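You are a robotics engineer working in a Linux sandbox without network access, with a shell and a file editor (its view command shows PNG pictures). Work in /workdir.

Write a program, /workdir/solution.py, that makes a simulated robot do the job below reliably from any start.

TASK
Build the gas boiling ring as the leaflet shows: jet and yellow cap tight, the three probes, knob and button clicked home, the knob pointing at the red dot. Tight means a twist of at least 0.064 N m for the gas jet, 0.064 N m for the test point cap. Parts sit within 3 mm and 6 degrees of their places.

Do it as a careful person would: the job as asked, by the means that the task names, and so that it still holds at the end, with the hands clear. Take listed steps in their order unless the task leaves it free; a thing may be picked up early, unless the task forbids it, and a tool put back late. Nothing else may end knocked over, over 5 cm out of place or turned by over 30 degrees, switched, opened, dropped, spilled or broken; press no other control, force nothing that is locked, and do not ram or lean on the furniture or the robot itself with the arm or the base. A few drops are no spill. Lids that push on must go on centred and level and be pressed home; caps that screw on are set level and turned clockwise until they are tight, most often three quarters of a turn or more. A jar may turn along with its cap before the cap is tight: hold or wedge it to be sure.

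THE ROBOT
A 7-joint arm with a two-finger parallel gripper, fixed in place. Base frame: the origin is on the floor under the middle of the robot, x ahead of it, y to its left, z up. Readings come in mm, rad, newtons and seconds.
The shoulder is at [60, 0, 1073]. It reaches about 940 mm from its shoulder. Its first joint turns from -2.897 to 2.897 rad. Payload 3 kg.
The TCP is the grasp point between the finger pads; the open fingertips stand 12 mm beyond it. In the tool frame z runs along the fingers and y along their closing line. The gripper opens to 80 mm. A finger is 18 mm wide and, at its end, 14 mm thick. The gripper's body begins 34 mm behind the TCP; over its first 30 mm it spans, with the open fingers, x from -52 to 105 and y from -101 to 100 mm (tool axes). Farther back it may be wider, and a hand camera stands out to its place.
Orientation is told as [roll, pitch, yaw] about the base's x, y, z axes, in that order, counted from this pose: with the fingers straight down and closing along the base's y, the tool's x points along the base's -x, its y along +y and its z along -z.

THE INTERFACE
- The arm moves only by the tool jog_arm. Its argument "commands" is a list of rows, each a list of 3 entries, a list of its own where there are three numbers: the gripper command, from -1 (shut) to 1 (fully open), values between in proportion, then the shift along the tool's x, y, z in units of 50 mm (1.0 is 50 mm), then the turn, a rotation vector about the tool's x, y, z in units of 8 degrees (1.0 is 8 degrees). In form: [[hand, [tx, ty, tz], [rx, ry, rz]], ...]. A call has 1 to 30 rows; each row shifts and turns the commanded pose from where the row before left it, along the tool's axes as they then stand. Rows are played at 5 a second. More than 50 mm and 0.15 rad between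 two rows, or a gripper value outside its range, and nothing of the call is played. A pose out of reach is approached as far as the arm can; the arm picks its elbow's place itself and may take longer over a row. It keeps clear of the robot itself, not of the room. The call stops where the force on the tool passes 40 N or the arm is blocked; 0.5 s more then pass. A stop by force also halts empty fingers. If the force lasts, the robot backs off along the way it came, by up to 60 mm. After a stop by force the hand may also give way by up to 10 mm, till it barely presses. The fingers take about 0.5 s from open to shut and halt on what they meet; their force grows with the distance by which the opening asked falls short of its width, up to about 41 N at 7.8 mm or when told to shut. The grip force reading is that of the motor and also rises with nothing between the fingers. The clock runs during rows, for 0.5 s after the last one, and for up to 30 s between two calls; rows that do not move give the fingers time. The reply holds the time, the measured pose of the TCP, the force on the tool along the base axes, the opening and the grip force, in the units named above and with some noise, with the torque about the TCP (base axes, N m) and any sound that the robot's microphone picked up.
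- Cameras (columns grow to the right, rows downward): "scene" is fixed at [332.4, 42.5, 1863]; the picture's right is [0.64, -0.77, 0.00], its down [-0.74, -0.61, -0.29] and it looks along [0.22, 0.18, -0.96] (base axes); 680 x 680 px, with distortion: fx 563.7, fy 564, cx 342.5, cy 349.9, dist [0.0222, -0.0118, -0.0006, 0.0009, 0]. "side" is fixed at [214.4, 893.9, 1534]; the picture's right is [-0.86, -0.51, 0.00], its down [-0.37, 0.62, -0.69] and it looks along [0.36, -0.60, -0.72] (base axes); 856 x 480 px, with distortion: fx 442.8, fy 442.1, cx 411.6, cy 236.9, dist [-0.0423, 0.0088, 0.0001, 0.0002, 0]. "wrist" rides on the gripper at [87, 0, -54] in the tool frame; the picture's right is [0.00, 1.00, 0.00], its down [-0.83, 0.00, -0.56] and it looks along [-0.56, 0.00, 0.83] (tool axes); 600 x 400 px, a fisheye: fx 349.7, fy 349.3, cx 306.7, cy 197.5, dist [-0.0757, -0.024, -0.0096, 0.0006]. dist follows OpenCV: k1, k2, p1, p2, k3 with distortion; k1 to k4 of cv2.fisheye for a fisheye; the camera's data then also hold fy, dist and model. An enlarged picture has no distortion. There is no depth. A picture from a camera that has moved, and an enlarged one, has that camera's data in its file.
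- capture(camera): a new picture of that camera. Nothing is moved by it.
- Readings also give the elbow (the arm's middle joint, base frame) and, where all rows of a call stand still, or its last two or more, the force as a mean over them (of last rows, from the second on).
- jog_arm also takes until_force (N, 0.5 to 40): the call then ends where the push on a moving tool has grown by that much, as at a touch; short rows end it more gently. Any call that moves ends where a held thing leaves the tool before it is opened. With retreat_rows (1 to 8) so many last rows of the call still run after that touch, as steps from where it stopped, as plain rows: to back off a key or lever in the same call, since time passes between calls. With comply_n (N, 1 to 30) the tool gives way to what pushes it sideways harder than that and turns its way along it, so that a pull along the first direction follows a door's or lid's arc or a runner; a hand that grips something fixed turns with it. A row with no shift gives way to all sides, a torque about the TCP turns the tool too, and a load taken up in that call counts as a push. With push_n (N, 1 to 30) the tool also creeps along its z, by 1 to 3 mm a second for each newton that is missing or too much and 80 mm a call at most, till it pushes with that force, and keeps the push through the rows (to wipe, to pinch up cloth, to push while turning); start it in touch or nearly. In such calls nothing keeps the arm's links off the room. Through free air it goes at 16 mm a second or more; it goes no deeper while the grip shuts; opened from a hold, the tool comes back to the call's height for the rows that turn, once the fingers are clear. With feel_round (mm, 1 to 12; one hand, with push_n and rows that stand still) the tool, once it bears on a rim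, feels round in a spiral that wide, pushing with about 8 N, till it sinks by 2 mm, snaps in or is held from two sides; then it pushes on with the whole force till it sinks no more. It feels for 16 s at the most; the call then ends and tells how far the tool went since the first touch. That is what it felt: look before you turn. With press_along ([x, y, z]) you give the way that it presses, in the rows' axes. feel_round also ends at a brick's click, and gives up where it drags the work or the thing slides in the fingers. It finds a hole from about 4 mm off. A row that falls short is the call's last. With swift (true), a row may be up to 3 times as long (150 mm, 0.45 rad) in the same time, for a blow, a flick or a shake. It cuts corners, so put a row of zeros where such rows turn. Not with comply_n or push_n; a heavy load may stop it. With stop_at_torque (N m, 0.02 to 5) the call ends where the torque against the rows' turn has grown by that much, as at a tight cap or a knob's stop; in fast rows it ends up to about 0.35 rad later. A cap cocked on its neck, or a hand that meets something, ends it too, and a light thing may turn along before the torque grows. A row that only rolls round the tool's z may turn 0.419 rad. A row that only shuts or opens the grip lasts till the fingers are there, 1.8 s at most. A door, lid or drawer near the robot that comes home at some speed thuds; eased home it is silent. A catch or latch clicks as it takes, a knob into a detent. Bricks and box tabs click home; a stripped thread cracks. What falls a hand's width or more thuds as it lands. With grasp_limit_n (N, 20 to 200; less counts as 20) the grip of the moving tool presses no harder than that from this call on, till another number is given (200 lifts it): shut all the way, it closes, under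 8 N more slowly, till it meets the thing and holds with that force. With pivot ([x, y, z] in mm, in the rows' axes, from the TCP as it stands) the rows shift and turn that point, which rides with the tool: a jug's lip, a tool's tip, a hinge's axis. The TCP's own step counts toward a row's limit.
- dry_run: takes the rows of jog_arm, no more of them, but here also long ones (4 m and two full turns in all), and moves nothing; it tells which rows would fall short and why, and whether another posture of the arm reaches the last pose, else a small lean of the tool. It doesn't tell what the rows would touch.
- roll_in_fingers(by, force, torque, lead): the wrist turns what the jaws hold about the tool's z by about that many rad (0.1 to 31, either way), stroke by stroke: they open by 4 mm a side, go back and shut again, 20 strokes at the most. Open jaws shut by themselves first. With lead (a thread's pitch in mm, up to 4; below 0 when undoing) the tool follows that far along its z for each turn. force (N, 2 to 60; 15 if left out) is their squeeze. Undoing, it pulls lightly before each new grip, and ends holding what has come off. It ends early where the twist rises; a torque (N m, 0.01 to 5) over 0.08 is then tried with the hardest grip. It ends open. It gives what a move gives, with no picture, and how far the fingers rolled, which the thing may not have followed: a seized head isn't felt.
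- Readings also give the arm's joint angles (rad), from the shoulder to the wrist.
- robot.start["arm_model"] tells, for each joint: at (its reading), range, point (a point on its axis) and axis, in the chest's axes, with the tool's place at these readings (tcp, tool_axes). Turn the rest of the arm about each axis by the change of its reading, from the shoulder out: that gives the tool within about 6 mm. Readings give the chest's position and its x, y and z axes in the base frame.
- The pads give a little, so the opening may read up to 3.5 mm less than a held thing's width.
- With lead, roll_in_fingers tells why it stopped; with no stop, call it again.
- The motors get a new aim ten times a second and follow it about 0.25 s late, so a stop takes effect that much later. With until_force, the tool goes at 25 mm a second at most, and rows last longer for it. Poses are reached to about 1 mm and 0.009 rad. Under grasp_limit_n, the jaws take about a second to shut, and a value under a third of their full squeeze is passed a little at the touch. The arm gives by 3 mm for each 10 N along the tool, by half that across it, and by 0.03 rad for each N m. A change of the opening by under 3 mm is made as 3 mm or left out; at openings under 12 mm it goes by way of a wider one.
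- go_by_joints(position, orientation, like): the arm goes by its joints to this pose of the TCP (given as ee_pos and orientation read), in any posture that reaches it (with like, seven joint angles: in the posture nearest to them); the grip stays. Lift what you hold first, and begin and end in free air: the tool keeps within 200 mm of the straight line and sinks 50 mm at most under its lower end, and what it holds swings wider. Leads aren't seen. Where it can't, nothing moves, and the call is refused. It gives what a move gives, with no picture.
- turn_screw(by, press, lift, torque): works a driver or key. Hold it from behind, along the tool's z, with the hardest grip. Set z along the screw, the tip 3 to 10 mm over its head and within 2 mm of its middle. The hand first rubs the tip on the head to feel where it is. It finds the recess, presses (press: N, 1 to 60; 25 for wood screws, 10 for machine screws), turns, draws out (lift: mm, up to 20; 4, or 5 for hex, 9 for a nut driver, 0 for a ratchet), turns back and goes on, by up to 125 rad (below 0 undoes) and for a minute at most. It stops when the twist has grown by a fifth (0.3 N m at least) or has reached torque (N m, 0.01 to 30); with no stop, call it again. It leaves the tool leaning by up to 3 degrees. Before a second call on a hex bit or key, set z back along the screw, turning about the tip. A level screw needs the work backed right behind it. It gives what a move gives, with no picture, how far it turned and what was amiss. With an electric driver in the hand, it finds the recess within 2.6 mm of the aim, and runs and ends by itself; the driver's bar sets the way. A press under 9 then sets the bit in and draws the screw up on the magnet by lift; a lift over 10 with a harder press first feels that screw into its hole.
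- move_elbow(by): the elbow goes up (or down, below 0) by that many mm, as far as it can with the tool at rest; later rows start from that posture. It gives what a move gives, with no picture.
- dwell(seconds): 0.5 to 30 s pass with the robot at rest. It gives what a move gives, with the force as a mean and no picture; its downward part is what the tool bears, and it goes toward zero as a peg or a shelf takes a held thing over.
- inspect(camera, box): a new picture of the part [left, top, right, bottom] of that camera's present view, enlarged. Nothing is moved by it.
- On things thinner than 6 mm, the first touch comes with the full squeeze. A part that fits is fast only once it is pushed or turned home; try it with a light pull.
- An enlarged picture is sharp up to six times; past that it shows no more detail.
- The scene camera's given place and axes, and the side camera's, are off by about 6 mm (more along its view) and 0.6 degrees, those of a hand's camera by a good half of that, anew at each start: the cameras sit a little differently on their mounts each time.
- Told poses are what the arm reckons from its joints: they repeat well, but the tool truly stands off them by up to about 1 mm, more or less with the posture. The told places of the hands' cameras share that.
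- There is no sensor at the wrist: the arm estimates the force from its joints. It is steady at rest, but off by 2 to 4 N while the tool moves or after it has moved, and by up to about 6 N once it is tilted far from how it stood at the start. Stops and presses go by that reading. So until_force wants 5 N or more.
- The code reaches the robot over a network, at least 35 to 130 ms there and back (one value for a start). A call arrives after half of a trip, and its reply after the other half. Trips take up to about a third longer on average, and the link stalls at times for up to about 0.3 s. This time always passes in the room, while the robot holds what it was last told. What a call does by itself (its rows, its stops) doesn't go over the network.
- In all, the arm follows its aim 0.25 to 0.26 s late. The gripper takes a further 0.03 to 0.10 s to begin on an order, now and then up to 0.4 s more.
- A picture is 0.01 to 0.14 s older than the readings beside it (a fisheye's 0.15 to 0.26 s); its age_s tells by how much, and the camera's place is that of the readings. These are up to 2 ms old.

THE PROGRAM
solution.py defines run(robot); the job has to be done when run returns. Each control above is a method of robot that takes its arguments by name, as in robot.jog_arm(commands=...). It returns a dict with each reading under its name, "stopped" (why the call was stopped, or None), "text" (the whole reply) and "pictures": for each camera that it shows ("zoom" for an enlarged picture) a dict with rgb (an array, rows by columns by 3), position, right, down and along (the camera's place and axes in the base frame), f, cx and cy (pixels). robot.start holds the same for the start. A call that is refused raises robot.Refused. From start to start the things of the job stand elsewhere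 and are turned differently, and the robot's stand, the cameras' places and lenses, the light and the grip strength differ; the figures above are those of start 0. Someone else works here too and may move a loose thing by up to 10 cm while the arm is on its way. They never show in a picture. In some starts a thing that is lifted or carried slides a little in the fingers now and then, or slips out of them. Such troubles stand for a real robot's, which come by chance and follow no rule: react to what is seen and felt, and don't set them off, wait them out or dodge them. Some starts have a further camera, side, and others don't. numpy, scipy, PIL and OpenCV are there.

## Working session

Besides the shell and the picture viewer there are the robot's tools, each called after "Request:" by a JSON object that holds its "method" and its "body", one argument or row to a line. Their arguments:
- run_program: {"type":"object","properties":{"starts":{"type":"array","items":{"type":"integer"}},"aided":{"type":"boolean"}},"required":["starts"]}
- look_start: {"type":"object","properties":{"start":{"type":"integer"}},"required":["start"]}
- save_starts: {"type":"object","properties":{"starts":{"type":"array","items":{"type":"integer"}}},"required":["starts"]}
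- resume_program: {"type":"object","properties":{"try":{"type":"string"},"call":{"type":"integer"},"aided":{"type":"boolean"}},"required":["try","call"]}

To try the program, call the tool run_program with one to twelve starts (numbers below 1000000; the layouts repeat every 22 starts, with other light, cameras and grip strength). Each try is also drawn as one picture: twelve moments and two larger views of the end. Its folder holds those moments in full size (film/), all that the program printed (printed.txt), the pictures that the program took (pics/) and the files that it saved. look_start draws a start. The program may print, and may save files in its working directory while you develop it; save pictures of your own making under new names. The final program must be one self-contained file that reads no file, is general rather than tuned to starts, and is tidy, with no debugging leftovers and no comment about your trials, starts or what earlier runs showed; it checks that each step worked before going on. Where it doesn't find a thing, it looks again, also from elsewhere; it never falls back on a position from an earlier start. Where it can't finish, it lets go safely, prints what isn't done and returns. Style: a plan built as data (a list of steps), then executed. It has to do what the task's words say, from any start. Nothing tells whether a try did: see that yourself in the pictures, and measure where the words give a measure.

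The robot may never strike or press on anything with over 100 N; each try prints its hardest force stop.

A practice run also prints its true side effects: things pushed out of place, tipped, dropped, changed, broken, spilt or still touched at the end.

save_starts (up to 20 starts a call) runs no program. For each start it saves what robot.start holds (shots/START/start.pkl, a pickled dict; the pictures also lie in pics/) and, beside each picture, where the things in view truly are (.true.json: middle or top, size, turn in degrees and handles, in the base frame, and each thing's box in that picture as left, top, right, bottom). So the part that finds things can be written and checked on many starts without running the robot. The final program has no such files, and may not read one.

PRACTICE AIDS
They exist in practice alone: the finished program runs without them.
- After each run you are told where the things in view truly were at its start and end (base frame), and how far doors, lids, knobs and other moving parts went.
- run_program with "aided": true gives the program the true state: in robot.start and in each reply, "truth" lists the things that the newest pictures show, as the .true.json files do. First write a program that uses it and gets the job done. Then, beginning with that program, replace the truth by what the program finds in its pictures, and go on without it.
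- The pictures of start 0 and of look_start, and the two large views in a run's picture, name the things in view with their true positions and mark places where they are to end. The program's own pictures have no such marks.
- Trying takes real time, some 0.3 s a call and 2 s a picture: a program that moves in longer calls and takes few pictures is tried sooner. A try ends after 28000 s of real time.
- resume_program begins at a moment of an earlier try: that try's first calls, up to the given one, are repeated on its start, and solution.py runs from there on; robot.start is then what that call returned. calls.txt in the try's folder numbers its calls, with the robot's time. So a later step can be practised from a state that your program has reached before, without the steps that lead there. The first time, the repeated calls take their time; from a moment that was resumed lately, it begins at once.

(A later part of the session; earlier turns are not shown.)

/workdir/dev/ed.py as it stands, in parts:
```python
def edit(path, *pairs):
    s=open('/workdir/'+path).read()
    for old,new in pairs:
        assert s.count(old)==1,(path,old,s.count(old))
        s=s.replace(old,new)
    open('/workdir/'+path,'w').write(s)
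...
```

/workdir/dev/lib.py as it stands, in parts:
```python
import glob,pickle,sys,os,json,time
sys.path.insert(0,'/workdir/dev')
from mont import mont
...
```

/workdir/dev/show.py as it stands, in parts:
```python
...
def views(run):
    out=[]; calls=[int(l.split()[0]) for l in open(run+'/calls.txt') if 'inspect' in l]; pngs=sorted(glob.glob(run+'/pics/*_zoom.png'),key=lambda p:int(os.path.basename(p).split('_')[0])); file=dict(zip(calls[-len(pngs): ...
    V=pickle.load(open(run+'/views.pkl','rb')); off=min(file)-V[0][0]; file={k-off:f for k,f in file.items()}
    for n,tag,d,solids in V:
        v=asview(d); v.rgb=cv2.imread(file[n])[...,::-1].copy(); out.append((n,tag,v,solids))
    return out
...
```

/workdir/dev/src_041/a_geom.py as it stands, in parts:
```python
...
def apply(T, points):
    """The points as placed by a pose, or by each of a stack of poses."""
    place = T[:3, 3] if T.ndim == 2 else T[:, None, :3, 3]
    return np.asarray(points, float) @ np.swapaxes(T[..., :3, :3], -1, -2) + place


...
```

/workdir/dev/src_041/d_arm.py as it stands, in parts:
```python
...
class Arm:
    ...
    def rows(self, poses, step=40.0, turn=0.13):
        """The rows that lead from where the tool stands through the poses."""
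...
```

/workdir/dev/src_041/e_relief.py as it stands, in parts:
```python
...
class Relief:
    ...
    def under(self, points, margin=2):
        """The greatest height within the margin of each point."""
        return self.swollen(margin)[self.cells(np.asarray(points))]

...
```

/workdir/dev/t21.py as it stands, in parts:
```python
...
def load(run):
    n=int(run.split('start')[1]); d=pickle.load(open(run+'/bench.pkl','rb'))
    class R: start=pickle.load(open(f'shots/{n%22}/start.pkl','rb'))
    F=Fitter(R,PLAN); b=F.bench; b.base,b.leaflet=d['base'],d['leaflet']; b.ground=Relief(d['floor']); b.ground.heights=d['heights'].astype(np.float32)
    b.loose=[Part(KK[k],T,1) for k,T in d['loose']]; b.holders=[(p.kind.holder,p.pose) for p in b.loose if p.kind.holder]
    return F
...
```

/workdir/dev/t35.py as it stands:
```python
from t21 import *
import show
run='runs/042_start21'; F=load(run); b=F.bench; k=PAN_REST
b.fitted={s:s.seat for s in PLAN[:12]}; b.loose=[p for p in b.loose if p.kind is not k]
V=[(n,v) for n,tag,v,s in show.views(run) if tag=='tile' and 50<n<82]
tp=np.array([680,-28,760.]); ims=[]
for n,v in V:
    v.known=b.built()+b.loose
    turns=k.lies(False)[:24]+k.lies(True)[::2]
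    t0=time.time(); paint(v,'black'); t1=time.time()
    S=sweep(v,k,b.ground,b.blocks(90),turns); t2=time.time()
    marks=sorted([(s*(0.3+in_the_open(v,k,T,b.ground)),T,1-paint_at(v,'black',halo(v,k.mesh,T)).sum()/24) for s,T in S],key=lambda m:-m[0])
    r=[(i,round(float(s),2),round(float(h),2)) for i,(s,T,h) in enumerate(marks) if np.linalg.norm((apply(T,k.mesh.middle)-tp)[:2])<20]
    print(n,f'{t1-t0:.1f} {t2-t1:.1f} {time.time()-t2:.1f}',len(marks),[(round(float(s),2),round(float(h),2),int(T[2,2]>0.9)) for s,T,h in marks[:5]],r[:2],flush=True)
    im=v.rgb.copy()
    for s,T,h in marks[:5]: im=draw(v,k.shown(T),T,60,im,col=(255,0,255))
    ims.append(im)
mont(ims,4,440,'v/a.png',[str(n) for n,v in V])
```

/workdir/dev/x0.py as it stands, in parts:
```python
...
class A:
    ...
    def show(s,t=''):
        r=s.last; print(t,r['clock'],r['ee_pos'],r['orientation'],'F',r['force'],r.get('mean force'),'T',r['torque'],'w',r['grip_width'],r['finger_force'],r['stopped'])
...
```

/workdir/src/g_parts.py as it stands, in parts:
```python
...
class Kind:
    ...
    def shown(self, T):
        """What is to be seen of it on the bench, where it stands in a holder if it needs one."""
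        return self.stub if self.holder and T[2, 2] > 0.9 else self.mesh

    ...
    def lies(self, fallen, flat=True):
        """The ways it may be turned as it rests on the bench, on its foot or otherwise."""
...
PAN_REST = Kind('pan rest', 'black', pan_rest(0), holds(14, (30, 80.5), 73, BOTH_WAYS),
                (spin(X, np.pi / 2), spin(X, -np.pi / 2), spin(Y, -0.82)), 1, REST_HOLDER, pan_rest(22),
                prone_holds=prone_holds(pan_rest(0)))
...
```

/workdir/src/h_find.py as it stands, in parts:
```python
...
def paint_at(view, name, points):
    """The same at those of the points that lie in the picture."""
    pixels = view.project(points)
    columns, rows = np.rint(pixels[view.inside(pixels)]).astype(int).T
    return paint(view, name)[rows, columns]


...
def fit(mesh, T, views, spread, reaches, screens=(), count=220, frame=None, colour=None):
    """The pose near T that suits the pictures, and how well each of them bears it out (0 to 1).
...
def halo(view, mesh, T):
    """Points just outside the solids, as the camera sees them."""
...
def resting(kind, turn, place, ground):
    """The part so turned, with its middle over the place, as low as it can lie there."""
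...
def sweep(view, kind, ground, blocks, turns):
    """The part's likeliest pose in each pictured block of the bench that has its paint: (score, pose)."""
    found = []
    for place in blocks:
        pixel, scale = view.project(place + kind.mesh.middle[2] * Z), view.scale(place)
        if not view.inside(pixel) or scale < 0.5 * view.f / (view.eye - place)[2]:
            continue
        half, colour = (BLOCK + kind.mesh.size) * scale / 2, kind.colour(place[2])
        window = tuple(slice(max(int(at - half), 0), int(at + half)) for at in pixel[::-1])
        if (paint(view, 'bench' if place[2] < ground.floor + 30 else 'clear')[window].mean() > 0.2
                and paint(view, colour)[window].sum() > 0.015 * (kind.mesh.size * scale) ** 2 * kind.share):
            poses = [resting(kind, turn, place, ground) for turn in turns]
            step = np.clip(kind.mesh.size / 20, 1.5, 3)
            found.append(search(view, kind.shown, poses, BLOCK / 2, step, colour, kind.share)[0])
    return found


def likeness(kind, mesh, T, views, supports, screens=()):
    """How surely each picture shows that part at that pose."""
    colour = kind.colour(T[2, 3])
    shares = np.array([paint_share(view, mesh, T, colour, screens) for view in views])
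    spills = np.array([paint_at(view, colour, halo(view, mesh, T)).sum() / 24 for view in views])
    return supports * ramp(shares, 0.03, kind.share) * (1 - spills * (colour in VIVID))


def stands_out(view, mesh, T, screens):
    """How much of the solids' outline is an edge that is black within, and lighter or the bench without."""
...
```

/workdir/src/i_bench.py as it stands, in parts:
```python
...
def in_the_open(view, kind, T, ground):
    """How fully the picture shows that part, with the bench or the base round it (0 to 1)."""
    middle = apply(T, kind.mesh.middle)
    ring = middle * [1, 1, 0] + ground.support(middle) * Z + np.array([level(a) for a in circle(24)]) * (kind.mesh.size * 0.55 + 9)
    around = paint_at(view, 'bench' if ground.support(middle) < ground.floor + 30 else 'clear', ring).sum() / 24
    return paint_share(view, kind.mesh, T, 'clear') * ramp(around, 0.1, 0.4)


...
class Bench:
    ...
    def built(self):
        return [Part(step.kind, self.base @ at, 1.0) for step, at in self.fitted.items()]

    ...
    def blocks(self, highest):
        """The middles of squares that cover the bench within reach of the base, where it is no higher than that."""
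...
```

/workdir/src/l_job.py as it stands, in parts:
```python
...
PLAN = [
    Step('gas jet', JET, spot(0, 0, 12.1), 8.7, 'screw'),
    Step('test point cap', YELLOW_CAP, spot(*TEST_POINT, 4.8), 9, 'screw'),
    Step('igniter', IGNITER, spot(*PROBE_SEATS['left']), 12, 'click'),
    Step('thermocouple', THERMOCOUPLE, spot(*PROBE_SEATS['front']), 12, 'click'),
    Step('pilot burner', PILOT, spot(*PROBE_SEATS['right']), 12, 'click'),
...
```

```bash
cd /workdir && cat src/j_hand.py && cat src/d_arm.py
```

```text
# ---------------------------------------------------------------- moving the hand over the bench

HEADROOM, TOUCH = 10.0, 7.0
LINE_OF_SIGHT = np.array([-0.56, 0, 0.83])
TURNS = np.array([spin(Z, angle) for angle in circle(24)])


def arch(heights):
    """The lowest line that bends only downward and passes over all the heights."""
    marks, top = np.arange(len(heights)), heights.copy()
    for first, last in itertools.combinations(marks, 2):
        top = np.maximum(top, np.interp(marks, [first, last], heights[[first, last]], -np.inf, -np.inf))
    return top


def alike(tools, other):
    return np.all(np.abs(tools - other)[..., :3, :] < [0.35, 0.35, 0.35, 7], axis=(-2, -1))


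@dataclass
class Grip:
    cost: float
    hold: Hold = None
    tool: np.ndarray = None


def best_grip(batches, entries, exits):
    """The best hold that takes a part from its place to a goal; its cost is infinite where there is none."""
    best = Grip(np.inf)
    for batch in batches:
        if batch[0].cost < best.cost and np.isfinite(exits(batch)).any():
            tools, costs = entries(batch)
            costs = costs + exits(batch)
            if costs.min() < best.cost:
                best = Grip(costs.min(), batch[np.argmin(costs)], tools[np.argmin(costs)])
    return best


class Hand:
    """Moves the gripper, and the part in it, clear of what stands on the bench."""

    def __init__(self, arm, bench):
        self.arm, self.bench = arm, bench
        self.held, self.width, self.origin = None, 0.0, None

    @property
    def carried(self):
        """The held part's pose in the room."""
        return self.arm.tool @ self.held.pose

    def safe_heights(self, tools):
        relief = self.bench.relief()
        room = np.minimum(relief.hand_room(tools, self.arm.opening, 12), relief.arm_room(self.arm.posture(tools), 12))
        if self.held:
            room = np.minimum(room, relief.room(apply(tools @ self.held.pose, self.held.kind.mesh.cloud(4.0)), 12))
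        return tools[:, 2, 3] + HEADROOM - room

    def rise(self, height=0.0):
        """Lifts the tool straight up by so much, or more till it is clear of its neighbours."""
        tool = self.arm.tool
        height = max(height, self.safe_heights(tool[None])[0] - tool[2, 3])
        if height > 2:
            self.arm.move(raised(tool, height), step=12 if self.held else 25)

    def approach(self, target):
        """Goes to the target, or as low over it as is safe from the side."""
        arm = self.arm
        self.rise()
        if arm.wound:
            arm.unwind()
        way = arm.between(arm.tool, target, 10 if self.held else 13, 0.042)
        heights = self.safe_heights(way)
        heights[1:-1] = ndimage.maximum_filter1d(heights, 3)[1:-1]
        heights[[0, -1]] = np.maximum(heights, way[:, 2, 3])[[0, -1]]
        way[:, 2, 3] = arch(heights)
        arm.move(*way[:0:-3][::-1])
        arm.lift_elbow()
        if apart(arm.tool, way[-1]) > 1.5:
            arm.move(way[-1])

    def lower(self, target, force=TOUCH):
        """Sinks straight to the target, or till something resists; gives how far over it the tool stays."""
        arm = self.arm
        gap = (arm.tool - target)[2, 3]
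        miss = inverse(arm.tool) @ raised(target, gap)
        if np.linalg.norm(miss[:3, 3]) > 6 or np.linalg.norm(rotvec(miss)) > 0.1:
            raise Hitch('the arm does not reach the place')
        for height, step in ((max(gap - 2, 0), 2.0), (12.0, 5.0), (4.0, 2.0), (0.0, 2.0)):
            if (height < gap - 1 or not height) and arm.follow([raised(target, height)], step, until_force=force):
                break
        return (arm.tool - target)[2, 3]

    def press(self, force, harder=False, **options):
        """Presses straight down till something clicks or the time is up, and takes the load off again."""
        arm = self.arm
        down = (arm.tool[:3, :3].T @ -Z).tolist()
        for _ in range(1 if options else 2):
            if not arm.heard:
                arm.call('jog_arm', commands=arm.still(12), push_n=force, press_along=down, **options)
        if harder and not arm.heard:
            arm.follow([raised(arm.tool, -2)], 0.5, until_force=6)
        if arm.reading['force'][2] > 12:
            arm.move(raised(arm.tool, 0.02 * arm.reading['force'][2]))

    def straighten(self, seat):
        """Leans the held part, whose foot has found the seat's mouth, till it stands right over the seat."""
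        carried = self.carried
        foot, grip = np.r_[seat[:2, 3], carried[2, 3]], apply(carried, inverse(self.held.pose)[2, 3] * Z)
        tool = pose(foot) @ swing(grip - foot, Z) @ pose(-foot) @ self.arm.tool
        self.arm.move(tool)
        self.held.pose = inverse(tool) @ pose(foot, carried[:3, :3])

    def grasp(self, part, hold):
        """Shuts on the part, and checks that it is between the fingers."""
        self.arm.set_jaws(0)
        if self.arm.opening < part.kind.least:
            self.bench.missed.append(part.middle)
        if not part.kind.least <= self.arm.opening < hold.width + 3.5:
            raise Hitch(f'the fingers shut on {self.arm.opening:.1f} mm, not on the {part.kind.name}')
        self.bench.loose.remove(part)
        self.bench.note_holder(part)
        pivot = self.arm.tool[:3, 3]
        self.origin = pose(pivot, hold.skew * Z) @ shifted(part.pose, -pivot)
        self.held, self.width = Part(part.kind, inverse(self.arm.tool) @ self.origin), self.arm.opening

    def release(self):
        """Opens a little; gives the part as it is left."""
        part = Part(self.held.kind, self.carried, 1.0)
        self.held = None
        self.arm.set_jaws(self.width + 9)
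        return part

    def back_off(self):
        """Draws the fingers back along their own line if they stand under something."""
        if self.bench.relief().hand_room(self.arm.tool[None], self.arm.opening, 0)[0] < -8:
            self.arm.move(self.arm.tool @ pose(-36 * Z), step=9)

    def nudge(self, part, shunned):
        """Pushes the part to where there is more room for the hand, if there is a way to; shuns that push from then on."""
        arm = self.arm
        nudges = sorted(self.plan_nudges(part), key=lambda nudge: nudge[0] + sum(3 * alike(nudge[1], other) for other in shunned))
        for _, start, stroke, shift in nudges[:1]:
            shunned.append(start)
            self.rise(20)
            arm.set_jaws(0)
            self.approach(start)
            start = raised(start, max(self.lower(raised(start, -6)) - 5.2, -0.5))
            arm.move(start)
            arm.follow([shifted(start, stroke)], 2.0, until_force=2 * TOUCH)
            part.pose = shifted(part.pose, shift)
            self.rise(20)
            arm.set_jaws(50)

    def has_lost_it(self):
        return self.arm.opening < self.held.kind.least

    def costs(self, relief, tools, width, opening):
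        """How poor each tool pose is for holding something of that width; infinite where the hand has no room."""
        shape, tools = tools.shape[:-2], tools.reshape(-1, 4, 4)
        costs = np.where((tools[:, 2, 2] < -0.3) & (np.abs(tools[:, 2, 1]) < 0.5), 4 * tools[:, 2, 1] ** 2, np.inf)

        def barred(room):
            return np.where(room < 0.7, np.inf, 0)

        def of_arm(tools):
            posture = self.arm.posture(tools)
            return 2 * posture.strain + barred(relief.arm_room(posture, 2))

        def of_hand(tools):
            swept = np.vstack([fingers(gap).cloud(3.0) for gap in range(round(width), round(opening), 24)])
            room = np.minimum(relief.hand_room(tools, opening, 2), relief.room(apply(tools, swept), 0))
            wide = relief.hand_room(tools, opening, 6, 2)
            return barred(room) + 0.5 * ramp(room, 3, 0.7) + ramp(room - wide, 0, 4) * ramp(wide, 3, 0)

        for stage in (lambda tools: barred(relief.hand_room(tools, opening, 2, 20)), of_arm, of_hand):
            left = np.isfinite(costs)
            if left.any():
                costs[left] += stage(tools[left])
        return costs.reshape(shape)

    def entries(self, relief, part, shunned=(), near=None):
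        """A function that gives, for a batch of holds, the best tool pose to take the part with each, and its cost."""
        spins = part.kind.spins()

        @functools.cache
        def judge(batch):
            tools = np.array([hold.tools(part.pose @ spins[:batch[0].sides]) for hold in batch])
            costs = self.costs(relief, tools, batch[0].width, batch[0].opening) + [[hold.cost] for hold in batch]
            costs += sum(2 * alike(tools, other) for other in shunned)
            if batch[0].sides == 1:
                turned = np.array([tool[0] @ inverse(hold.at) for tool, hold in zip(tools, batch)])
                costs[relief.room(apply(turned, part.kind.mesh.cloud(4.0)), 0) < -MAT - 2] = np.inf
            if near is not None:
                costs += np.linalg.norm((tools - near)[..., :3, :3], axis=(-2, -1))
            return tools[np.arange(len(batch)), costs.argmin(axis=1)], costs.min(axis=1)
        return judge

    def exits(self, relief, goals):
        """A function that tells how poor each hold of a batch is for setting a part down at the best of the goals."""
        @functools.cache
        def judge(batch):
            tools = np.array([goals @ hold.at for hold in batch])
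            grazing = ramp(tools[..., 2, :3] @ LINE_OF_SIGHT, -0.5, -0.15)
            return (self.costs(relief, tools, batch[0].width, batch[0].width + 9) + 2 * grazing).min(axis=1, initial=np.inf)
        return judge

    def plan_grip(self, part, goals, shunned=(), near=None, anyhow=False, gone=()):
        relief = self.bench.relief(part, *gone)
        return best_grip(part.batches(anyhow), self.entries(relief, part, shunned, near), self.exits(relief, goals))

    def can_take(self, part, *gone):
        """Whether the hand has room for any hold on the part, were those other parts gone."""
        entries = self.entries(self.bench.relief(part, *gone), part)
        return any(np.isfinite(entries(batch)[1]).any() for batch in part.batches(anyhow=True))

    def can_nudge(self, part, *gone):
        return any(self.plan_nudges(part, *gone))

    def plan_nudges(self, part, *gone):
        """The pushes with shut fingers after which the part can be taken: cost, first tool pose, stroke, part's shift."""
        relief, batches, alone = self.bench.relief(part, *gone), part.batches(anyhow=True), Relief(0)
        alone.add(part.kind.mesh, part.pose)
        cloud = apply(part.pose, part.kind.mesh.cloud(3.0))
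        turns = np.array([spin(Z, yaw) @ spin(Y, lean) @ DOWN @ pose(-12 * Z) for yaw in circle(24) for lean in LEANS])
        for angle, far in itertools.product(circle(4 if part.kind.holder else 8), (10, 20, 30)):
            way = level(heading(part.pose[:, 2]) + angle)
            gaps = cloud[:, 2] - relief.under(cloud + np.arange(0, far + 1, 2)[:, None, None] * way, 0)
            jams = np.sum(gaps < -2, axis=1)
            if jams[-1] > 2 or jams.max() > 2 + jams[0] * (part.pose[2, 2] < 0.9) or gaps[-1].min() > MAT + 2:
                continue
            behind = (cloud - part.middle)[np.abs((cloud - part.middle) @ np.cross(way, Z)) < 14] @ way
            starts = shifted(turns, part.middle + (behind.min() - 17) * way)
            starts[:, 2, 3] += 1.2 - relief.room(apply(starts, FINGERTIPS), 2)
            met = np.array([alone.room(apply(starts, FINGERTIPS) + step * way, 0) < -1.5 for step in range(0, 36, 2)])
            strokes = (2 * met.argmax(axis=0) + far)[:, None] * way
            costs = np.where(met.argmax(axis=0) > 0, self.costs(relief, starts, 0, 1) + 0.1 * met.argmax(axis=0), np.inf)
            for share in (0.3, 0.7, 1):
                costs[relief.hand_room(np.array(list(map(shifted, starts, share * strokes))), 0, 2, 2) < 0.7] = np.inf
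            best, pushed = np.argmin(costs), Part(part.kind, shifted(part.pose, far * way))
            if np.isfinite(costs[best]):
                after = best_grip(batches, self.entries(relief, pushed), lambda batch: 0).cost
                if np.isfinite(after):
                    yield costs[best] + after + far / 20, starts[best], strokes[best], far * way

    def plan_halt(self, part, goals):
        """Poses in which the part can be set down, to be taken again for one of the goals or for a further halt."""
        relief, kind = self.bench.relief(part), part.kind
        here, onward = self.entries(relief, part), self.exits(relief, goals)
        batches = [batch for batch in part.batches(anyhow=True) if np.isfinite(here(batch)[1]).any()]
        places = self.bench.free_places(relief, kind.mesh.size / 2 + 10, self.arm.shoulder)
        standing = [resting(kind, np.eye(4), place, relief) for place in places if not kind.holder]
        lying = [resting(kind, spin(Z, yaw) @ fall, place, relief)
                 for place in places for fall in kind.falls if -0.9 < fall[2, 2] < 0.5 for yaw in circle(8)]
        to_stand = self.exits(relief, np.reshape([T @ TURNS[::2] for T in standing[:3]], (-1, 4, 4)))
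        for halts, exits in ((standing, onward), (lying, onward), (lying, to_stand)):
            costs = [best_grip(Part(kind, T).batches(), self.entries(relief, Part(kind, T)), exits).cost for T in halts]
            for cost, T in sorted(zip(costs, halts), key=lambda pair: pair[0])[:16]:
                poses = T @ (kind.spins() if halts is lying else TURNS)
                if np.isfinite(cost) and np.isfinite(best_grip(batches, here, self.exits(relief, poses)).cost):
                    return poses
        for place in [] if kind.holder and part.pose[2, 2] > 0.9 else places:
            poses = np.array([resting(kind, turn @ pose(turn=part.pose[:3, :3]), place, relief) for turn in TURNS])
            if np.isfinite(best_grip(batches, here, self.exits(relief, poses)).cost):
                return poses
        raise Hitch(f'no hold takes the {kind.name} to its seat')

    def plan_placing(self, goals, shunned=()):
        """The goal at which the hand has the best place, holding the part as it does."""
        tools = goals @ inverse(self.held.pose)
        for relief, lift in itertools.product((self.bench.relief(), self.bench.relief(self.held)), (0, 1.5, 3)):
            costs = self.costs(relief, raised(tools, lift), self.width + 1.2, self.width + 10)
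            if np.isfinite(costs.min()):
                costs += sum(2 * alike(tools, other) for other in shunned)
                return goals[np.argmin(costs + 0.1 * np.abs(self.arm.posture(tools).roll + 0.785))]
        raise Hitch(f'the hand has no room to set the {self.held.kind.name} down')


# ---------------------------------------------------------------- the arm

DOWN = pose(turn=np.diag([-1.0, 1.0, -1.0]))
UPPER_ARM, FOREARM, WRIST_ASIDE, WRIST_ALONG = 326.6, 392.8, 88.0, 207.0
ROW_MM, ROW_RAD = 50.0, np.radians(8)
EASY_JOINTS = [-0.3, 0.0, 2.4, 0.0, 1.0, 0.0]


class Hitch(Exception):
    """Something did not go as planned; the step may be tried again."""


class Posture:
    """How the arm stands, elbow up, for each of a stack of tool poses."""

    def __init__(self, shoulder, tools):
        x, y, z, place = np.moveaxis(tools[:, :3], -1, 0)
        hub = place - WRIST_ALONG * z - shoulder
        hinge = np.cross(Z, unit(hub * [1, 1, 0]))
        for _ in range(12):
            aside = unit(np.cross(z, hinge))
            wrist = hub - WRIST_ASIDE * aside
            span, out = np.linalg.norm(wrist, axis=1), unit(wrist * [1, 1, 0])
            bend = np.arccos(np.clip((span ** 2 + FOREARM ** 2 - UPPER_ARM ** 2) / (2 * span * FOREARM), -1, 1))
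            slope = (np.arcsin(wrist[:, 2] / span) - bend - 0.212)[:, None]
            fore, side = out * np.cos(slope) + Z * np.sin(slope), np.cross(Z, out)
            square = np.cross(fore, z)
            hinge = unit(0.15 * hinge + square * np.where(dot(square, side) < 0, -1, 1)[:, None])
        self.azimuth = np.arctan2(out[:, 1], out[:, 0])
        self.roll = wrapped(np.arctan2(dot(y, aside), -dot(x, aside)) + 0.785) - 0.785
        nod = np.arctan2(dot(square, hinge), dot(fore, z))
        twist = np.arccos(np.clip(dot(side, hinge), -1, 1))
        loads = np.array([ramp(span, 660, 717), ramp(span, 330, 225), ramp(np.abs(self.roll + 0.785), 2.1, 2.72),
                          ramp(nod, 0.5, -0.5), ramp(nod, 2.4, 3.05), ramp(twist, 0.9, 1.7)])
        self.strain = np.where(loads.max(axis=0) < 1, np.sum(loads ** 2, axis=0), np.inf)
        joints = [wrist + across * hinge - back * fore for across in (-70, 0, 70) for back in (0, 110, 220)]
        self.joints = shoulder + np.stack(joints + [hub, (hub + wrist) / 2], axis=1)


class Arm:
    """The robot's controls, in terms of tool poses."""

    def __init__(self, robot):
        self.robot, self.reading, self.grip, self.heard, self.wound = robot, robot.start, 1.0, [], False
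        self.shoulder = np.add(robot.start['chest position'], robot.start['arm_model']['point'][0])

    @property
    def tool(self):
        turn = Rotation.from_euler('xyz', self.reading['orientation']).as_matrix()
        return pose(self.reading['ee_pos'], turn) @ DOWN

    @property
    def opening(self):
        return self.reading['grip_width']

    def posture(self, tools):
        return Posture(self.shoulder, np.reshape(tools, (-1, 4, 4)))

    def call(self, control, **arguments):
        try:
            reply = getattr(self.robot, control)(**arguments)
        except self.robot.Refused as refusal:
            self.reading = self.robot.dwell(seconds=0.5)
            raise Hitch(f'{control} was refused: {refusal}') from refusal
        if 'ee_pos' in reply:
            self.reading = reply
            self.wound |= 'out of reach' in reply['text']
        self.heard += [line for line in reply['text'].splitlines() if line.startswith('heard')]
        return reply

    def still(self, count):
        return [[self.grip, [0, 0, 0], [0, 0, 0]]] * count

    def rows(self, poses, step=40.0, turn=0.13):
        """The rows that lead from where the tool stands through the poses."""
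        rows, last = [], self.tool
        for target in poses:
            change = inverse(last) @ target
            shift, rotation = change[:3, 3], rotvec(change)
            count = int(max(np.linalg.norm(shift) / step, np.linalg.norm(rotation) / turn)) + 1
            for i in range(count):
                along = pose(turn=rotation * i / count)[:3, :3].T @ shift / count
                rows.append([self.grip, (along / ROW_MM).tolist(), (rotation / count / ROW_RAD).tolist()])
            last = target
        return rows

    def follow(self, poses, step=40.0, **options):
        """Moves through the poses; gives the reason if the move was stopped."""
        rows = self.rows(poses, step) + self.still(2)
        for first in range(0, len(rows), 30):
            stopped = self.call('jog_arm', commands=rows[first:first + 30], **options)['stopped']
            if stopped:
                return stopped
        return None

    def move(self, *poses, step=40.0):
        stopped = self.follow(poses, step)
        if stopped:
            raise Hitch(f'the arm was stopped: {stopped}')

    def set_jaws(self, opening, **options):
        self.grip = float(np.clip(opening / 40 - 1, -1, 1))
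        self.call('jog_arm', commands=self.still(3), **options)

    def lift_elbow(self):
        """Brings the elbow back up where it has sunk to one side."""
        if abs(self.reading['joint angles'][2]) > 0.8:
            self.wound |= abs(self.call('move_elbow', by=200)['joint angles'][2]) > 1.5

    def unwind(self):
        """Lifts the hand high, and takes an arm that has run into its joints' ends back to an easy posture."""
        self.follow([raised(self.tool, max((self.shoulder - self.tool[:3, 3])[2], 0))], 25)
        azimuth, self.wound = heading(self.tool[:3, 3] - self.shoulder), False
        self.call('go_by_joints', position=(self.shoulder + 420 * level(azimuth)).tolist(), orientation=[0, 0, azimuth],
                  like=[azimuth, *EASY_JOINTS])

    def between(self, start, end, step, turn):
        """Poses on the way from one to another: round the shoulder, and rolling the way that the last joint allows."""
        def swivel(angle):
            return pose(self.shoulder, angle * Z) @ pose(-self.shoulder)

        ends = self.posture([start, end])
        sweep, allowed = np.diff(ends.azimuth)[0], np.diff(ends.roll)[0]
        last = swivel(-sweep) @ end
        lean = rotvec(swing(start[:3, 2], last[:3, 2]))
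        roll = allowed + wrapped(rotvec(inverse(pose(turn=lean) @ start) @ last)[2] - allowed)
        count = max(apart(start, end) * (1 + sweep ** 2 / 16) / step, (np.linalg.norm(lean) + abs(roll - sweep)) / turn)
        poses = []
        for share in np.linspace(0, 1, int(count) + 2):
            T = pose(turn=lean * share) @ start @ spin(Z, roll * share)
            T[:3, 3] = start[:3, 3] + share * (last - start)[:3, 3]
            poses.append(swivel(sweep * share) @ T)
        return np.array(poses)
```

```bash
cd /workdir && cat src/e_relief.py && cat dev/t21.py && cat dev/trace.py && cat dev/ed.py
```

```text
# ---------------------------------------------------------------- the bench as a height map

class Relief:
    """The height of whatever stands on the bench, on a grid round the robot."""

    CELL, COUNT, CORNER = 2.0, 1200, -1200.0

    def __init__(self, floor):
        self.floor, self.heights = floor, np.full((self.COUNT, self.COUNT), floor, np.float32)
        self.soft, self._swollen = np.zeros_like(self.heights, bool), {}

    def copy(self, firm=False):
        """The same heights, or those that are left where loose folds of cloth give way."""
        other = Relief(self.floor)
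        other.heights = np.where(self.soft & firm, np.minimum(self.heights, self.floor + CLOTH_CORE), self.heights).astype(np.float32)
        return other

    def cells(self, points):
        index = np.clip(np.rint((points[..., :2] - self.CORNER) / self.CELL), 0, self.COUNT - 1).astype(int)
        return index[..., 0], index[..., 1]

    def add(self, mesh, T):
        points = apply(T, mesh.cloud(1.3))
        np.maximum.at(self.heights, self.cells(points), points[:, 2].astype(np.float32))
        self._swollen = {}

    def swollen(self, margin):
        if margin not in self._swollen:
            size = 2 * round(margin / self.CELL) + 1
            shape = cv2.getStructuringElement(cv2.MORPH_ELLIPSE if size < 20 else cv2.MORPH_RECT, (size, size))
            self._swollen[margin] = cv2.dilate(self.heights, shape)
        return self._swollen[margin]

    def under(self, points, margin=2):
        """The greatest height within the margin of each point."""
        return self.swollen(margin)[self.cells(np.asarray(points))]

    def support(self, point):
        """The height of the flat on which a thing at that point would lie."""
        return float(np.median(self.heights[self.cells(point + 14 * np.array([level(a) for a in circle(9)]))]))

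    def around(self, point, radius):
        """Some cells within the radius of the point."""
        return self.cells(point + radius * np.array([level(a) * share for a in circle(16) for share in (0.5, 1)]))

    def is_flat(self, point, radius):
        return np.ptp(self.heights[self.around(point, radius)]) < 0.5

    def lowest(self, point, radius):
        """The least height at which something could lie within the radius of the point."""
        cells = self.around(point, radius)
        return self.floor if self.soft[cells].any() else float(self.heights[cells].min())

    def bears(self, points, middle):
        """Whether a thing made up of the points touches the heights on all sides of its middle."""
        feet = points[points[:, 2] < self.under(points, 4) + 3] - middle
        return all(np.any(feet @ level(way) > -3) for way in circle(8))

    def room(self, points, margin):
        """How far each set of points could sink before it meets something within the margin."""
        return np.min(points[..., 2] - self.under(points, margin), axis=-1)

    def hand_room(self, tools, opening, margin, every=1):
        """The same for the hand at each of the tool poses, judged by every so many of its points."""
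        return np.minimum(self.room(apply(tools, fingers(round(opening)).cloud(3.0)[::every]), margin),
                          self.room(apply(tools, PALM[::every]), margin + 2) - 1.5)

    def arm_room(self, posture, margin):
        """The same for the wrist and the forearm."""
        return self.room((posture.joints[:, :, None] + JOINT).reshape(len(posture.joints), -1, 3), margin + 10) - 8

    def screens(self, eyes, point):
        """Whether something stands between each eye and the point."""
        way = unit(eyes - point)[:, None] * np.arange(14, 200, 3)[:, None]
        return self.room(point + way, 2) < 0
from t9 import *
def load(run):
    n=int(run.split('start')[1]); d=pickle.load(open(run+'/bench.pkl','rb'))
    class R: start=pickle.load(open(f'shots/{n%22}/start.pkl','rb'))
    F=Fitter(R,PLAN); b=F.bench; b.base,b.leaflet=d['base'],d['leaflet']; b.ground=Relief(d['floor']); b.ground.heights=d['heights'].astype(np.float32)
    b.loose=[Part(KK[k],T,1) for k,T in d['loose']]; b.holders=[(p.kind.holder,p.pose) for p in b.loose if p.kind.holder]
    return F
if __name__=='__main__':
    F=load('runs/028_start0'); b=F.bench; h=F.hand
    print([ (inverse(b.base)@L)[:3,3] for L in b.leaflet],[np.degrees(rotvec(inverse(b.base)@L)) for L in b.leaflet])
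    for s in PLAN[:10]: b.fitted[s]=s.seat
    b.loose=[p for p in b.loose if p.kind is PAN_REST]
    R=b.relief(); G=F.goals(PLAN[10])
    for hold in PAN_REST.holds:
        if abs(hold.at[2,3]-73)<0.1:
            t=G@hold.at; P=h.arm.posture(t)
            print(t[0,:3,0],t[0,:3,2],'strain',P.strain,'roll',P.roll,'arm',R.arm_room(P,2),'hand',R.hand_room(t,23,2))
# development wrapper: logs to trace.txt, saves views
import pickle, time, traceback, os
np.set_printoptions(precision=1, suppress=True, linewidth=200)
_log = open('trace.txt', 'w'); _t0 = time.time(); _S = dict(n=0, truth={}, views=[], fitter=None)
def LOG(*a):
    print(f"[{_S['n']}]", *a, file=_log, flush=True)
def _wrap(cls, name, after):
    inner = getattr(cls, name)
    def outer(self, *a, **k):
        r = inner(self, *a, **k); after(self, r, *a, **k); return r
    setattr(cls, name, outer)
def _call(self, r, control, **k):
    _S['n'] += 1
    for t in r.get('truth', []):
        old = [v for key, v in _S['truth'].items() if key[0] == t['name']]
        if old:
            o = min(old, key=lambda v: np.linalg.norm(np.subtract(v['centre'], t['centre'])))
            d = np.subtract(t['centre'], o['centre']); f = _S['fitter']
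            if np.linalg.norm(d) > 1.5 and not (t['name'] == 'pan rest' and 50 < np.linalg.norm(d)) and not (f and f.hand.held and f.hand.held.kind.name == t['name']):
                LOG('   MOVED', t['name'], d, 'tilt', o['tilt'], t['tilt'])
        _S['truth'] = {key: v for key, v in _S['truth'].items() if key[0] != t['name'] or t['name'] == 'pan rest'}
        _S['truth'][(t['name'], round(t['centre'][0] / 25), round(t['centre'][1] / 25))] = t
    odd = [l.replace('the force on the tool changed by as much as was asked', 'touch').split('; the commanded')[0] for l in r['text'].split('\n') if l.startswith(('heard', 'stopped', 'rolled', 'note')) or 'short' in l]
    if control not in ('jog_arm', 'inspect') or odd or 'push_n' in k:
        LOG('   ', control, {a: b for a, b in k.items() if a in ('push_n', 'until_force', 'feel_round')}, r.get('ee_pos'), 'F', r.get('force'), 'w', r.get('grip_width'), odd)
_wrap(Arm, 'call', _call)
def _err(kind, T):
    ts = [t for t in _S['truth'].values() if t['name'] == kind.name]
    m = apply(T, kind.mesh.middle); tilt = np.degrees(angle_between(T[:3, 2], Z))
    if not ts: return f'at {m} tilt {tilt:.0f}'
    t = min(ts, key=lambda t: np.linalg.norm(m - t['centre']))
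    return f"at {m} tilt {tilt:.0f} err {m - t['centre']} truetilt {t['tilt']}"
def _keep(tag, view, solids):
    d = {k: v for k, v in view.__dict__.items() if k not in ('kept', 'rgb', 'known')}
    _S['views'].append((view.number, tag, d, solids))
def _zoom(self, view, *a, **k): view.number = _S['n']; _S['view'] = view
_wrap(Eyes, 'zoom', _zoom)
_find_base = find_base
def find_base(view, guess):
    T, s = _find_base(view, guess); LOG('find_base', T[:3, 3], f'{s:.2f}'); _keep('base', view, [('base', T)]); return T, s
_calibrate = calibrate
def calibrate(base, views):
    T, M, s = _calibrate(base, views); LOG('calibrate', T[:3, 3], M[:3, 3], rotvec(M) * 1000, f'{s:.2f}')
    for v in views: _keep('cal', v, [('base', T)])
    return T, M, s
_find_parts = find_parts
def find_parts(views, *a):
    t = time.time(); P = _find_parts(views, *a)
    LOG(f'find_parts {time.time() - t:.0f}s wanted {len(a[2])} found {len(P)}')
    for p in P: LOG('     ', p.kind.name, f'{p.score:.2f}', _err(p.kind, p.pose))
    for v in views: _keep('tile', v, [(p.kind.name, p.pose) for p in P])
    return P
def _refine(self, r, part, views, radius):
    LOG('  refine', part.kind.name, r, f'{part.score:.2f}', _err(part.kind, part.pose)); _keep('refine', views[-1], [(part.kind.name, part.pose)])
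_wrap(Scout, 'refine', _refine)
def _plan(self, r, part, *a, **k):
    if len(a) < 3: return
    if r.tool is None: return LOG('  plan none')
    at = inverse(part.pose) @ r.tool
    LOG('  plan', f'cost {r.cost:.1f} at {at[:3, 3]} hold lean {np.degrees(angle_between(-at[:3, 2], Z)):.0f} tool x {r.tool[:3, 0]} z {r.tool[:3, 2]}')
_wrap(Hand, 'plan_halt', lambda self, r, *a: LOG('  HALT', r[0][:3, 3], r[0][:3, 2]))
_wrap(Hand, 'plan_grip', _plan)
_wrap(Hand, 'lower', lambda self, r, *a, **k: LOG(f'  lower {r:.1f}', (self.arm.tool - a[0])[:2, 3], 'F', self.arm.reading['force']))
_wrap(Hand, 'grasp', lambda self, r, part, w: LOG(f'  grasp {self.arm.opening:.1f}/{w.width} skew {w.skew:.1f}', self.held.pose[:3, 3]))
_fit = fit
def fit(mesh, T, views, *a, **k):
    r = _fit(mesh, T, views, *a, **k)
    if mesh is BASE: _S['base'] = (views[-1], r[1][0], (r[0] - T)[:3, 3])
    return r
_likeness = likeness
def likeness(*a):
    r = _likeness(*a); _S.setdefault('like', []).append(r.mean()); return r
_gauge = Scout.gauge
def gauge(self, *a, **k):
    before = self.hand.held.pose.copy(); _S['like'] = []
    try: return _gauge(self, *a, **k)
    finally:
        after = self.hand.held.pose
        LOG('  gauge', (after - before)[:3, 3], np.degrees(rotvec(after @ inverse(before))), f"{_S['like'][0]:.2f} {max(_S['like']):.2f} n{len(_S['like'])}", _err(self.hand.held.kind, self.hand.carried))
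        _keep('gauge', _S['view'], [(self.hand.held.kind.name, self.hand.carried), ('base', self.bench.base)])
Scout.gauge = gauge
_wrap(Scout, 'follow_base', lambda self, r, view: LOG(f"     base {_S['base'][1]:.2f}", _S['base'][2]))
def _seat(self, r, step, views):
    m = inverse(step.seat) @ r[0]
    LOG('  seat', step.name, m[:3, 3], np.degrees(rotvec(m)), f"{r[1]:.2f}"); _keep('seat', views[-1], [(step.kind.name, self.bench.base @ r[0]), ('base', self.bench.base)])
_wrap(Scout, 'seat_of', _seat)
_wrap(Fitter, 'offer', lambda self, r, step: LOG('  offered', (inverse(self.seated(step).pose) @ self.hand.carried)[:3, 3]))
_wrap(Fitter, 'review', lambda self, r: LOG('  REVIEWED', [s.name for s in self.left()][:3]))
_wrap(Hand, 'nudge', lambda self, r, part, s: LOG('  NUDGED', part.middle))
_wrap(Fitter, 'make_room', lambda self, r, part: LOG('  NEIGHBOUR of', part.kind.name, 'is', r and r.kind.name, r and r.middle))
_wrap(Fitter, 'best_stand', lambda self, r, *a: r and LOG('  STAND', r.seat[:3, 3], r.seat[:2, 0]))
_wrap(Fitter, 'recover', lambda self, r: LOG('  RECOVERED', bool(self.hand.held)))
def _performed(self, r, step):
    LOG('STEP', step.name, r, f"clock {self.arm.reading['clock']:.0f} real {time.time() - _t0:.0f}")
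_wrap(Fitter, 'perform', _performed)
_wrap(Fitter, '__init__', lambda self, r, *a: _S.update(fitter=self))
TROUBLES = Hitch
_init = Hitch.__init__
Hitch.__init__ = lambda self, *a: (LOG('HITCH', *a), _init(self, *a))[1]
_run = run
def run(robot):
    try: _run(robot)
    except Exception: LOG(traceback.format_exc()); print(traceback.format_exc()[-600:])
    pickle.dump(_S['views'], open('views.pkl', 'wb'))
def _prepared(self, r):
    b = self.bench
    pickle.dump(dict(base=b.base, leaflet=b.leaflet, floor=b.ground.floor, heights=b.ground.heights.astype(np.float16), loose=[(p.kind.name, p.pose) for p in b.loose]), open('bench.pkl', 'wb'))
_wrap(Fitter, 'prepare', _prepared)
def edit(path, *pairs):
    s=open('/workdir/'+path).read()
    for old,new in pairs:
        assert s.count(old)==1,(path,old,s.count(old))
        s=s.replace(old,new)
    open('/workdir/'+path,'w').write(s)
def between(path, start, end, new):
    s=open('/workdir/'+path).read()
    a=s.index(start); b=s.index(end,a+1) if end else len(s)
    open('/workdir/'+path,'w').write(s[:a]+new+s[b:])
```

```bash
cd /workdir && cat > /tmp/e.py <<'E'
import sys; sys.path.insert(0,'/workdir/dev')
from ed import *
edit('src/h_find.py',("""            poses = [resting(kind, turn, place, ground) for turn in turns]
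            step =""","""            prone = [turn for turn in turns if turn[2, 2] < 0.9 and kind.holder and ground.under(place, 30) <= ground.floor]
            poses = [resting(kind, turn, place, ground) for turn in prone or turns]
            step ="""))
E
python /tmp/e.py && python dev/build.py && cd dev && cat lib.py | head -30 && cat t9.py | head -20 && cd .. && time python dev/t35.py
```

```text
2268 lines
import glob,pickle,sys,os,json,time
sys.path.insert(0,'/workdir/dev')
from mont import mont
for _f in sorted(glob.glob('/workdir/src/*.py')):
    exec(compile(open(_f).read(),_f,'exec'))
np.set_printoptions(precision=2,suppress=True,linewidth=170)
def draw(view,mesh,T,count=700,im=None,screens=(),col=None):
    im=view.rgb.copy() if im is None else im
    t=Trace(view,mesh,T,0.5,count,screens)
    if not len(t.points): return im
    m,w=t.match(apply(inverse(view.camera)@T,t.points),max(0.25,1/t.scale))
    for p,ww in zip(t.pixels,w):
        cv2.circle(im,(int(p[0]*8),int(p[1]*8)),8,col or ((0,255,0) if ww>0.15 else (255,0,255)),-1,cv2.LINE_AA,3)
    return im
def asview(d):
    v=View.__new__(View); v.cast=(0,0); v.known=[]; v.__dict__.update(d); v.kept={}; return v
def loadlog(run):
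    log,truth=pickle.load(open(run+'/log.pkl','rb')); return [(n,asview(d)) for n,d in log],truth
# offline planning over all layouts, from the truth files
from lib import *
KK={k.name:k for k in list(globals().values()) if isinstance(k,Kind)}
def make(n,rng):
    class R: start=pickle.load(open(f'shots/{n}/start.pkl','rb'))
    F=Fitter(R,PLAN); b=F.bench
    T=json.load(open(sorted(glob.glob(f'shots/{n}/pics/*scene*.true.json'))[0])); T=T if isinstance(T,list) else T['things']
    for f in glob.glob(f'shots/{n}/pics/*.true.json'):
        U=json.load(open(f)); U=U if isinstance(U,list) else U['things']
        T+=[u for u in U if not any(t['name']==u['name'] and np.linalg.norm(np.subtract(t['centre'],u['centre']))<9 for t in T)]
    t=[t for t in T if t['name']=='gas boiling ring'][0]
    b.base=spot(*t['centre'][:2],810.6,np.radians(t['yaw']))@spot(0,15)
    v=View(R.start['pictures']['scene'])
    front = pose(b.place(0, 143), heading(b.place(1, 0) - b.place(0, 0)) * Z)
    L,s=find_leaflet(v,front); b.leaflet=[L] if s>0.25 else [front@spot(0,70)]
    b.furnish(map_ground([v],740))
    for t in T:
        k=KK.get(t['name'])
        if not k: continue
        R_=spin(Z,np.radians(t['yaw']))
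51 0.1 5.3 0.1 67 [(0.44, 0.42, 1), (0.4, 0.0, 1), (0.39, 0.47, 1), (0.35, 0.62, 0), (0.32, 0.51, 1)] []
56 0.0 3.0 0.0 37 [(0.55, 0.45, 1), (0.54, 0.42, 1), (0.52, 0.54, 1), (0.48, 0.56, 1), (0.36, 0.58, 1)] []
58 0.0 5.2 0.0 64 [(0.6, 0.43, 1), (0.57, 0.39, 1), (0.51, 0.63, 1), (0.46, 0.36, 1), (0.44, 0.32, 1)] []
61 0.0 7.4 0.1 93 [(0.44, 0.7, 1), (0.43, 0.46, 1), (0.43, 0.7, 0), (0.42, 0.71, 0), (0.41, 0.69, 1)] [(3, 0.42, 0.71)]
63 0.0 5.7 0.1 71 [(0.67, 0.47, 1), (0.66, 0.46, 1), (0.64, 0.52, 1), (0.61, 0.49, 0), (0.6, 0.47, 1)] [(13, 0.4, 0.74)]
65 0.0 4.0 0.0 49 [(0.44, 0.34, 1), (0.39, 0.0, 1), (0.37, 0.38, 1), (0.35, 0.14, 1), (0.31, 0.65, 1)] []
71 0.0 5.0 0.1 63 [(0.42, 0.61, 1), (0.36, 0.57, 0), (0.34, 0.67, 1), (0.34, 0.6, 1), (0.34, 0.6, 1)] []
73 0.0 4.6 0.0 48 [(0.43, 0.37, 1), (0.42, 0.39, 1), (0.33, 0.68, 1), (0.33, 0.33, 1), (0.28, 0.73, 1)] []
76 0.1 4.5 0.0 46 [(0.46, 0.69, 0), (0.4, 0.75, 0), (0.36, 0.62, 1), (0.35, 0.47, 1), (0.35, 0.6, 1)] [(1, 0.4, 0.75), (7, 0.29, 0.77)]
78 0.1 5.6 0.1 59 [(0.5, 0.26, 0), (0.47, 0.2, 0), (0.42, 0.2, 1), (0.42, 0.2, 0), (0.42, 0.18, 1)] []
80 0.1 9.9 0.1 104 [(0.53, 0.7, 1), (0.48, 0.55, 1), (0.45, 0.55, 1), (0.43, 0.62, 1), (0.4, 0.52, 1)] []
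real	1m4.407s
user	2m4.397s
sys	0m0.279s
```

```bash
cd /workdir && sed -i 's/ground.under(place, 30) <= ground.floor\]/ground.under(place, 30) < ground.floor + 1]/' src/h_find.py && time python dev/t35.py
```

```text
51 0.1 5.8 0.1 67 [(0.39, 0.46, 0), (0.36, 0.62, 0), (0.33, 0.46, 0), (0.31, 0.62, 0), (0.3, 0.6, 0)] []
56 0.1 2.9 0.0 37 [(0.55, 0.45, 1), (0.48, 0.56, 1), (0.35, 0.43, 0), (0.35, 0.34, 1), (0.21, 0.43, 0)] []
58 0.1 5.7 0.1 64 [(0.57, 0.39, 1), (0.46, 0.36, 1), (0.46, 0.6, 0), (0.45, 0.55, 0), (0.35, 0.63, 0)] []
61 0.1 8.8 0.1 93 [(0.44, 0.7, 1), (0.43, 0.7, 0), (0.42, 0.71, 0), (0.41, 0.69, 1), (0.39, 0.75, 0)] [(2, 0.42, 0.71)]
63 0.1 6.3 0.1 71 [(0.64, 0.44, 0), (0.62, 0.42, 0), (0.61, 0.49, 0), (0.59, 0.42, 0), (0.58, 0.42, 0)] [(13, 0.4, 0.74)]
65 0.1 4.3 0.0 49 [(0.37, 0.38, 1), (0.31, 0.65, 1), (0.28, 0.34, 0), (0.27, 0.56, 1), (0.26, 0.5, 1)] []
71 0.1 4.9 0.1 63 [(0.42, 0.61, 1), (0.36, 0.57, 0), (0.34, 0.67, 1), (0.33, 0.36, 0), (0.32, 0.61, 0)] []
73 0.1 4.0 0.0 48 [(0.43, 0.37, 1), (0.33, 0.68, 1), (0.33, 0.33, 1), (0.28, 0.73, 1), (0.19, 0.57, 0)] []
76 0.1 4.2 0.0 46 [(0.46, 0.69, 0), (0.4, 0.75, 0), (0.36, 0.62, 1), (0.35, 0.47, 1), (0.35, 0.6, 1)] [(1, 0.4, 0.75), (7, 0.29, 0.77)]
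78 0.1 5.2 0.0 59 [(0.52, 0.26, 0), (0.48, 0.2, 0), (0.45, 0.2, 0), (0.43, 0.2, 0), (0.4, 0.2, 0)] []
80 0.1 8.8 0.1 104 [(0.53, 0.7, 1), (0.4, 0.88, 1), (0.37, 0.64, 1), (0.35, 0.59, 1), (0.35, 0.49, 0)] []
real	1m5.477s
user	2m5.972s
sys	0m0.179s
```

```bash
cd /workdir && cat > dev/t38.py <<'E'
from t21 import *
import show
run='runs/042_start21'; F=load(run); b=F.bench; k=PAN_REST
b.fitted={s:s.seat for s in PLAN[:12]}; b.loose=[p for p in b.loose if p.kind is not k]
V=[(n,v) for n,tag,v,s in show.views(run) if tag=='tile' and 50<n<82]
tp=np.array([680,-28,760.]); rows=[]
for n,v in V:
    v.known=b.built()+b.loose
    turns=k.lies(False)[:24]+k.lies(True)[::2]
    S=sweep(v,k,b.ground,b.blocks(90),turns)
    for s,T in S:
        m=k.shown(T)
        h=1-paint_at(v,'black',halo(v,m,T)).sum()/24
        hb=paint_at(v,'bench',halo(v,m,T)).sum()/24
        t0=time.time()
        T2,sup=fit(m,T,[v],[8,8,8,0.3,0.3,0.3],(5,3,1.8),(),80,colour='black')
        lk=likeness(k,m,T2,[v],sup)[0]; so=stands_out(v,m,T2,())
        rows.append((n,s,in_the_open(v,k,T,b.ground),h,hb,lk,so,T[2,2],np.linalg.norm((apply(T,k.mesh.middle)-tp)[:2]),*apply(T,k.mesh.middle),time.time()-t0))
np.save('/tmp/rows.npy',np.array(rows))
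E
time python dev/t38.py && python - <<'E'
import numpy as np
np.set_printoptions(precision=2,suppress=True,linewidth=170)
R=np.load('/tmp/rows.npy'); n,s,o,h,hb,lk,so,up,d=R.T[:9]
print(len(R),R[:,-1].mean())
print(R[d<25])
for name,sc in dict(base=s*(0.3+o),h=s*(0.3+o)*h,h2=s*(0.3+o)*h*h,lk=lk*so*(0.3+o),lks=lk*so*(0.3+o)*s).items():
    order=np.argsort(-sc); print(name,np.nonzero(d[order]<25)[0][:5])
sc=s*(0.3+o)*h*h
print(R[np.argsort(-sc)[:14]])
E
```

```text
701 0.02262216321752007
[[ 61.     0.33   0.97   0.71   0.73   0.17   0.14   0.     2.41 678.19 -26.4  755.     0.02]
 [ 61.     0.25   0.97   0.74   0.6    0.19   0.15   1.    24.35 703.08 -35.74 780.3    0.02]
 [ 63.     0.31   0.97   0.74   0.76   0.14   0.1    0.     8.98 684.42 -20.18 755.     0.02]
 [ 65.     0.11   0.86   0.94   0.57   0.12   0.09   0.68  20.05 696.86 -38.85 748.08   0.02]
 [ 76.     0.32   0.97   0.75   0.68   0.14   0.2    0.     4.81 681.31 -32.63 755.     0.02]
 [ 76.     0.23   0.97   0.77   0.64   0.14   0.17   0.    17.51 696.86 -23.29 747.     0.02]
 [ 78.     0.26   0.82   0.63   0.27   0.2    0.06   1.    20.09 696.86 -17.07 788.3    0.02]]
base [25 31 33 73 90]
h [ 5  7  9 28 38]
h2 [ 3  7  9 23 31]
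lk [ 89  91 103 123 163]
lks [ 58  66  70 103 114]
[[ 80.     0.35   0.84   0.86   0.06   0.31   0.36   1.   155.28 609.75 110.49 850.8    0.02]
 [ 80.     0.42   0.95   0.7    0.     0.3    0.43   1.   119.25 724.86  82.49 780.3    0.02]
 [ 61.     0.21   0.97   0.94   0.1    0.23   0.11   0.   265.8  591.08 222.49 817.5    0.02]
 [ 76.     0.32   0.97   0.75   0.68   0.14   0.2    0.     4.81 681.31 -32.63 755.     0.02]
 [ 61.     0.3    0.97   0.77   0.13   0.47   0.34   0.   235.96 522.64 147.82 817.5    0.02]
 [ 76.     0.36   0.97   0.69   0.68   0.18   0.21   0.68  35.99 659.53   1.6  748.08   0.02]
 [ 61.     0.31   0.97   0.75   0.39   0.27   0.24   0.68 125.99 805.75 -20.18 748.08   0.02]
 [ 63.     0.31   0.97   0.74   0.76   0.14   0.1    0.     8.98 684.42 -20.18 755.     0.02]
 [ 61.     0.34   0.97   0.7    0.75   0.26   0.45   0.68  35.99 659.53   1.6  748.08   0.02]
 [ 61.     0.33   0.97   0.71   0.73   0.17   0.14   0.     2.41 678.19 -26.4  755.     0.02]
 [ 61.     0.23   0.97   0.84   0.04   0.18   0.04   0.   261.02 587.97 216.26 817.5    0.02]
 [ 61.     0.31   0.97   0.73   0.15   0.21   0.17   1.   237.58 535.08 160.26 850.8    0.02]
 [ 80.     0.19   0.97   0.9    0.88   0.05   0.05   0.68 426.23 404.42 297.15 748.08   0.02]
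 [ 71.     0.19   0.97   0.92   0.84   0.06   0.05   0.68 433.83 407.53 309.6  748.08   0.02]]
real	1m19.055s
user	2m17.967s
sys	0m0.207s
```

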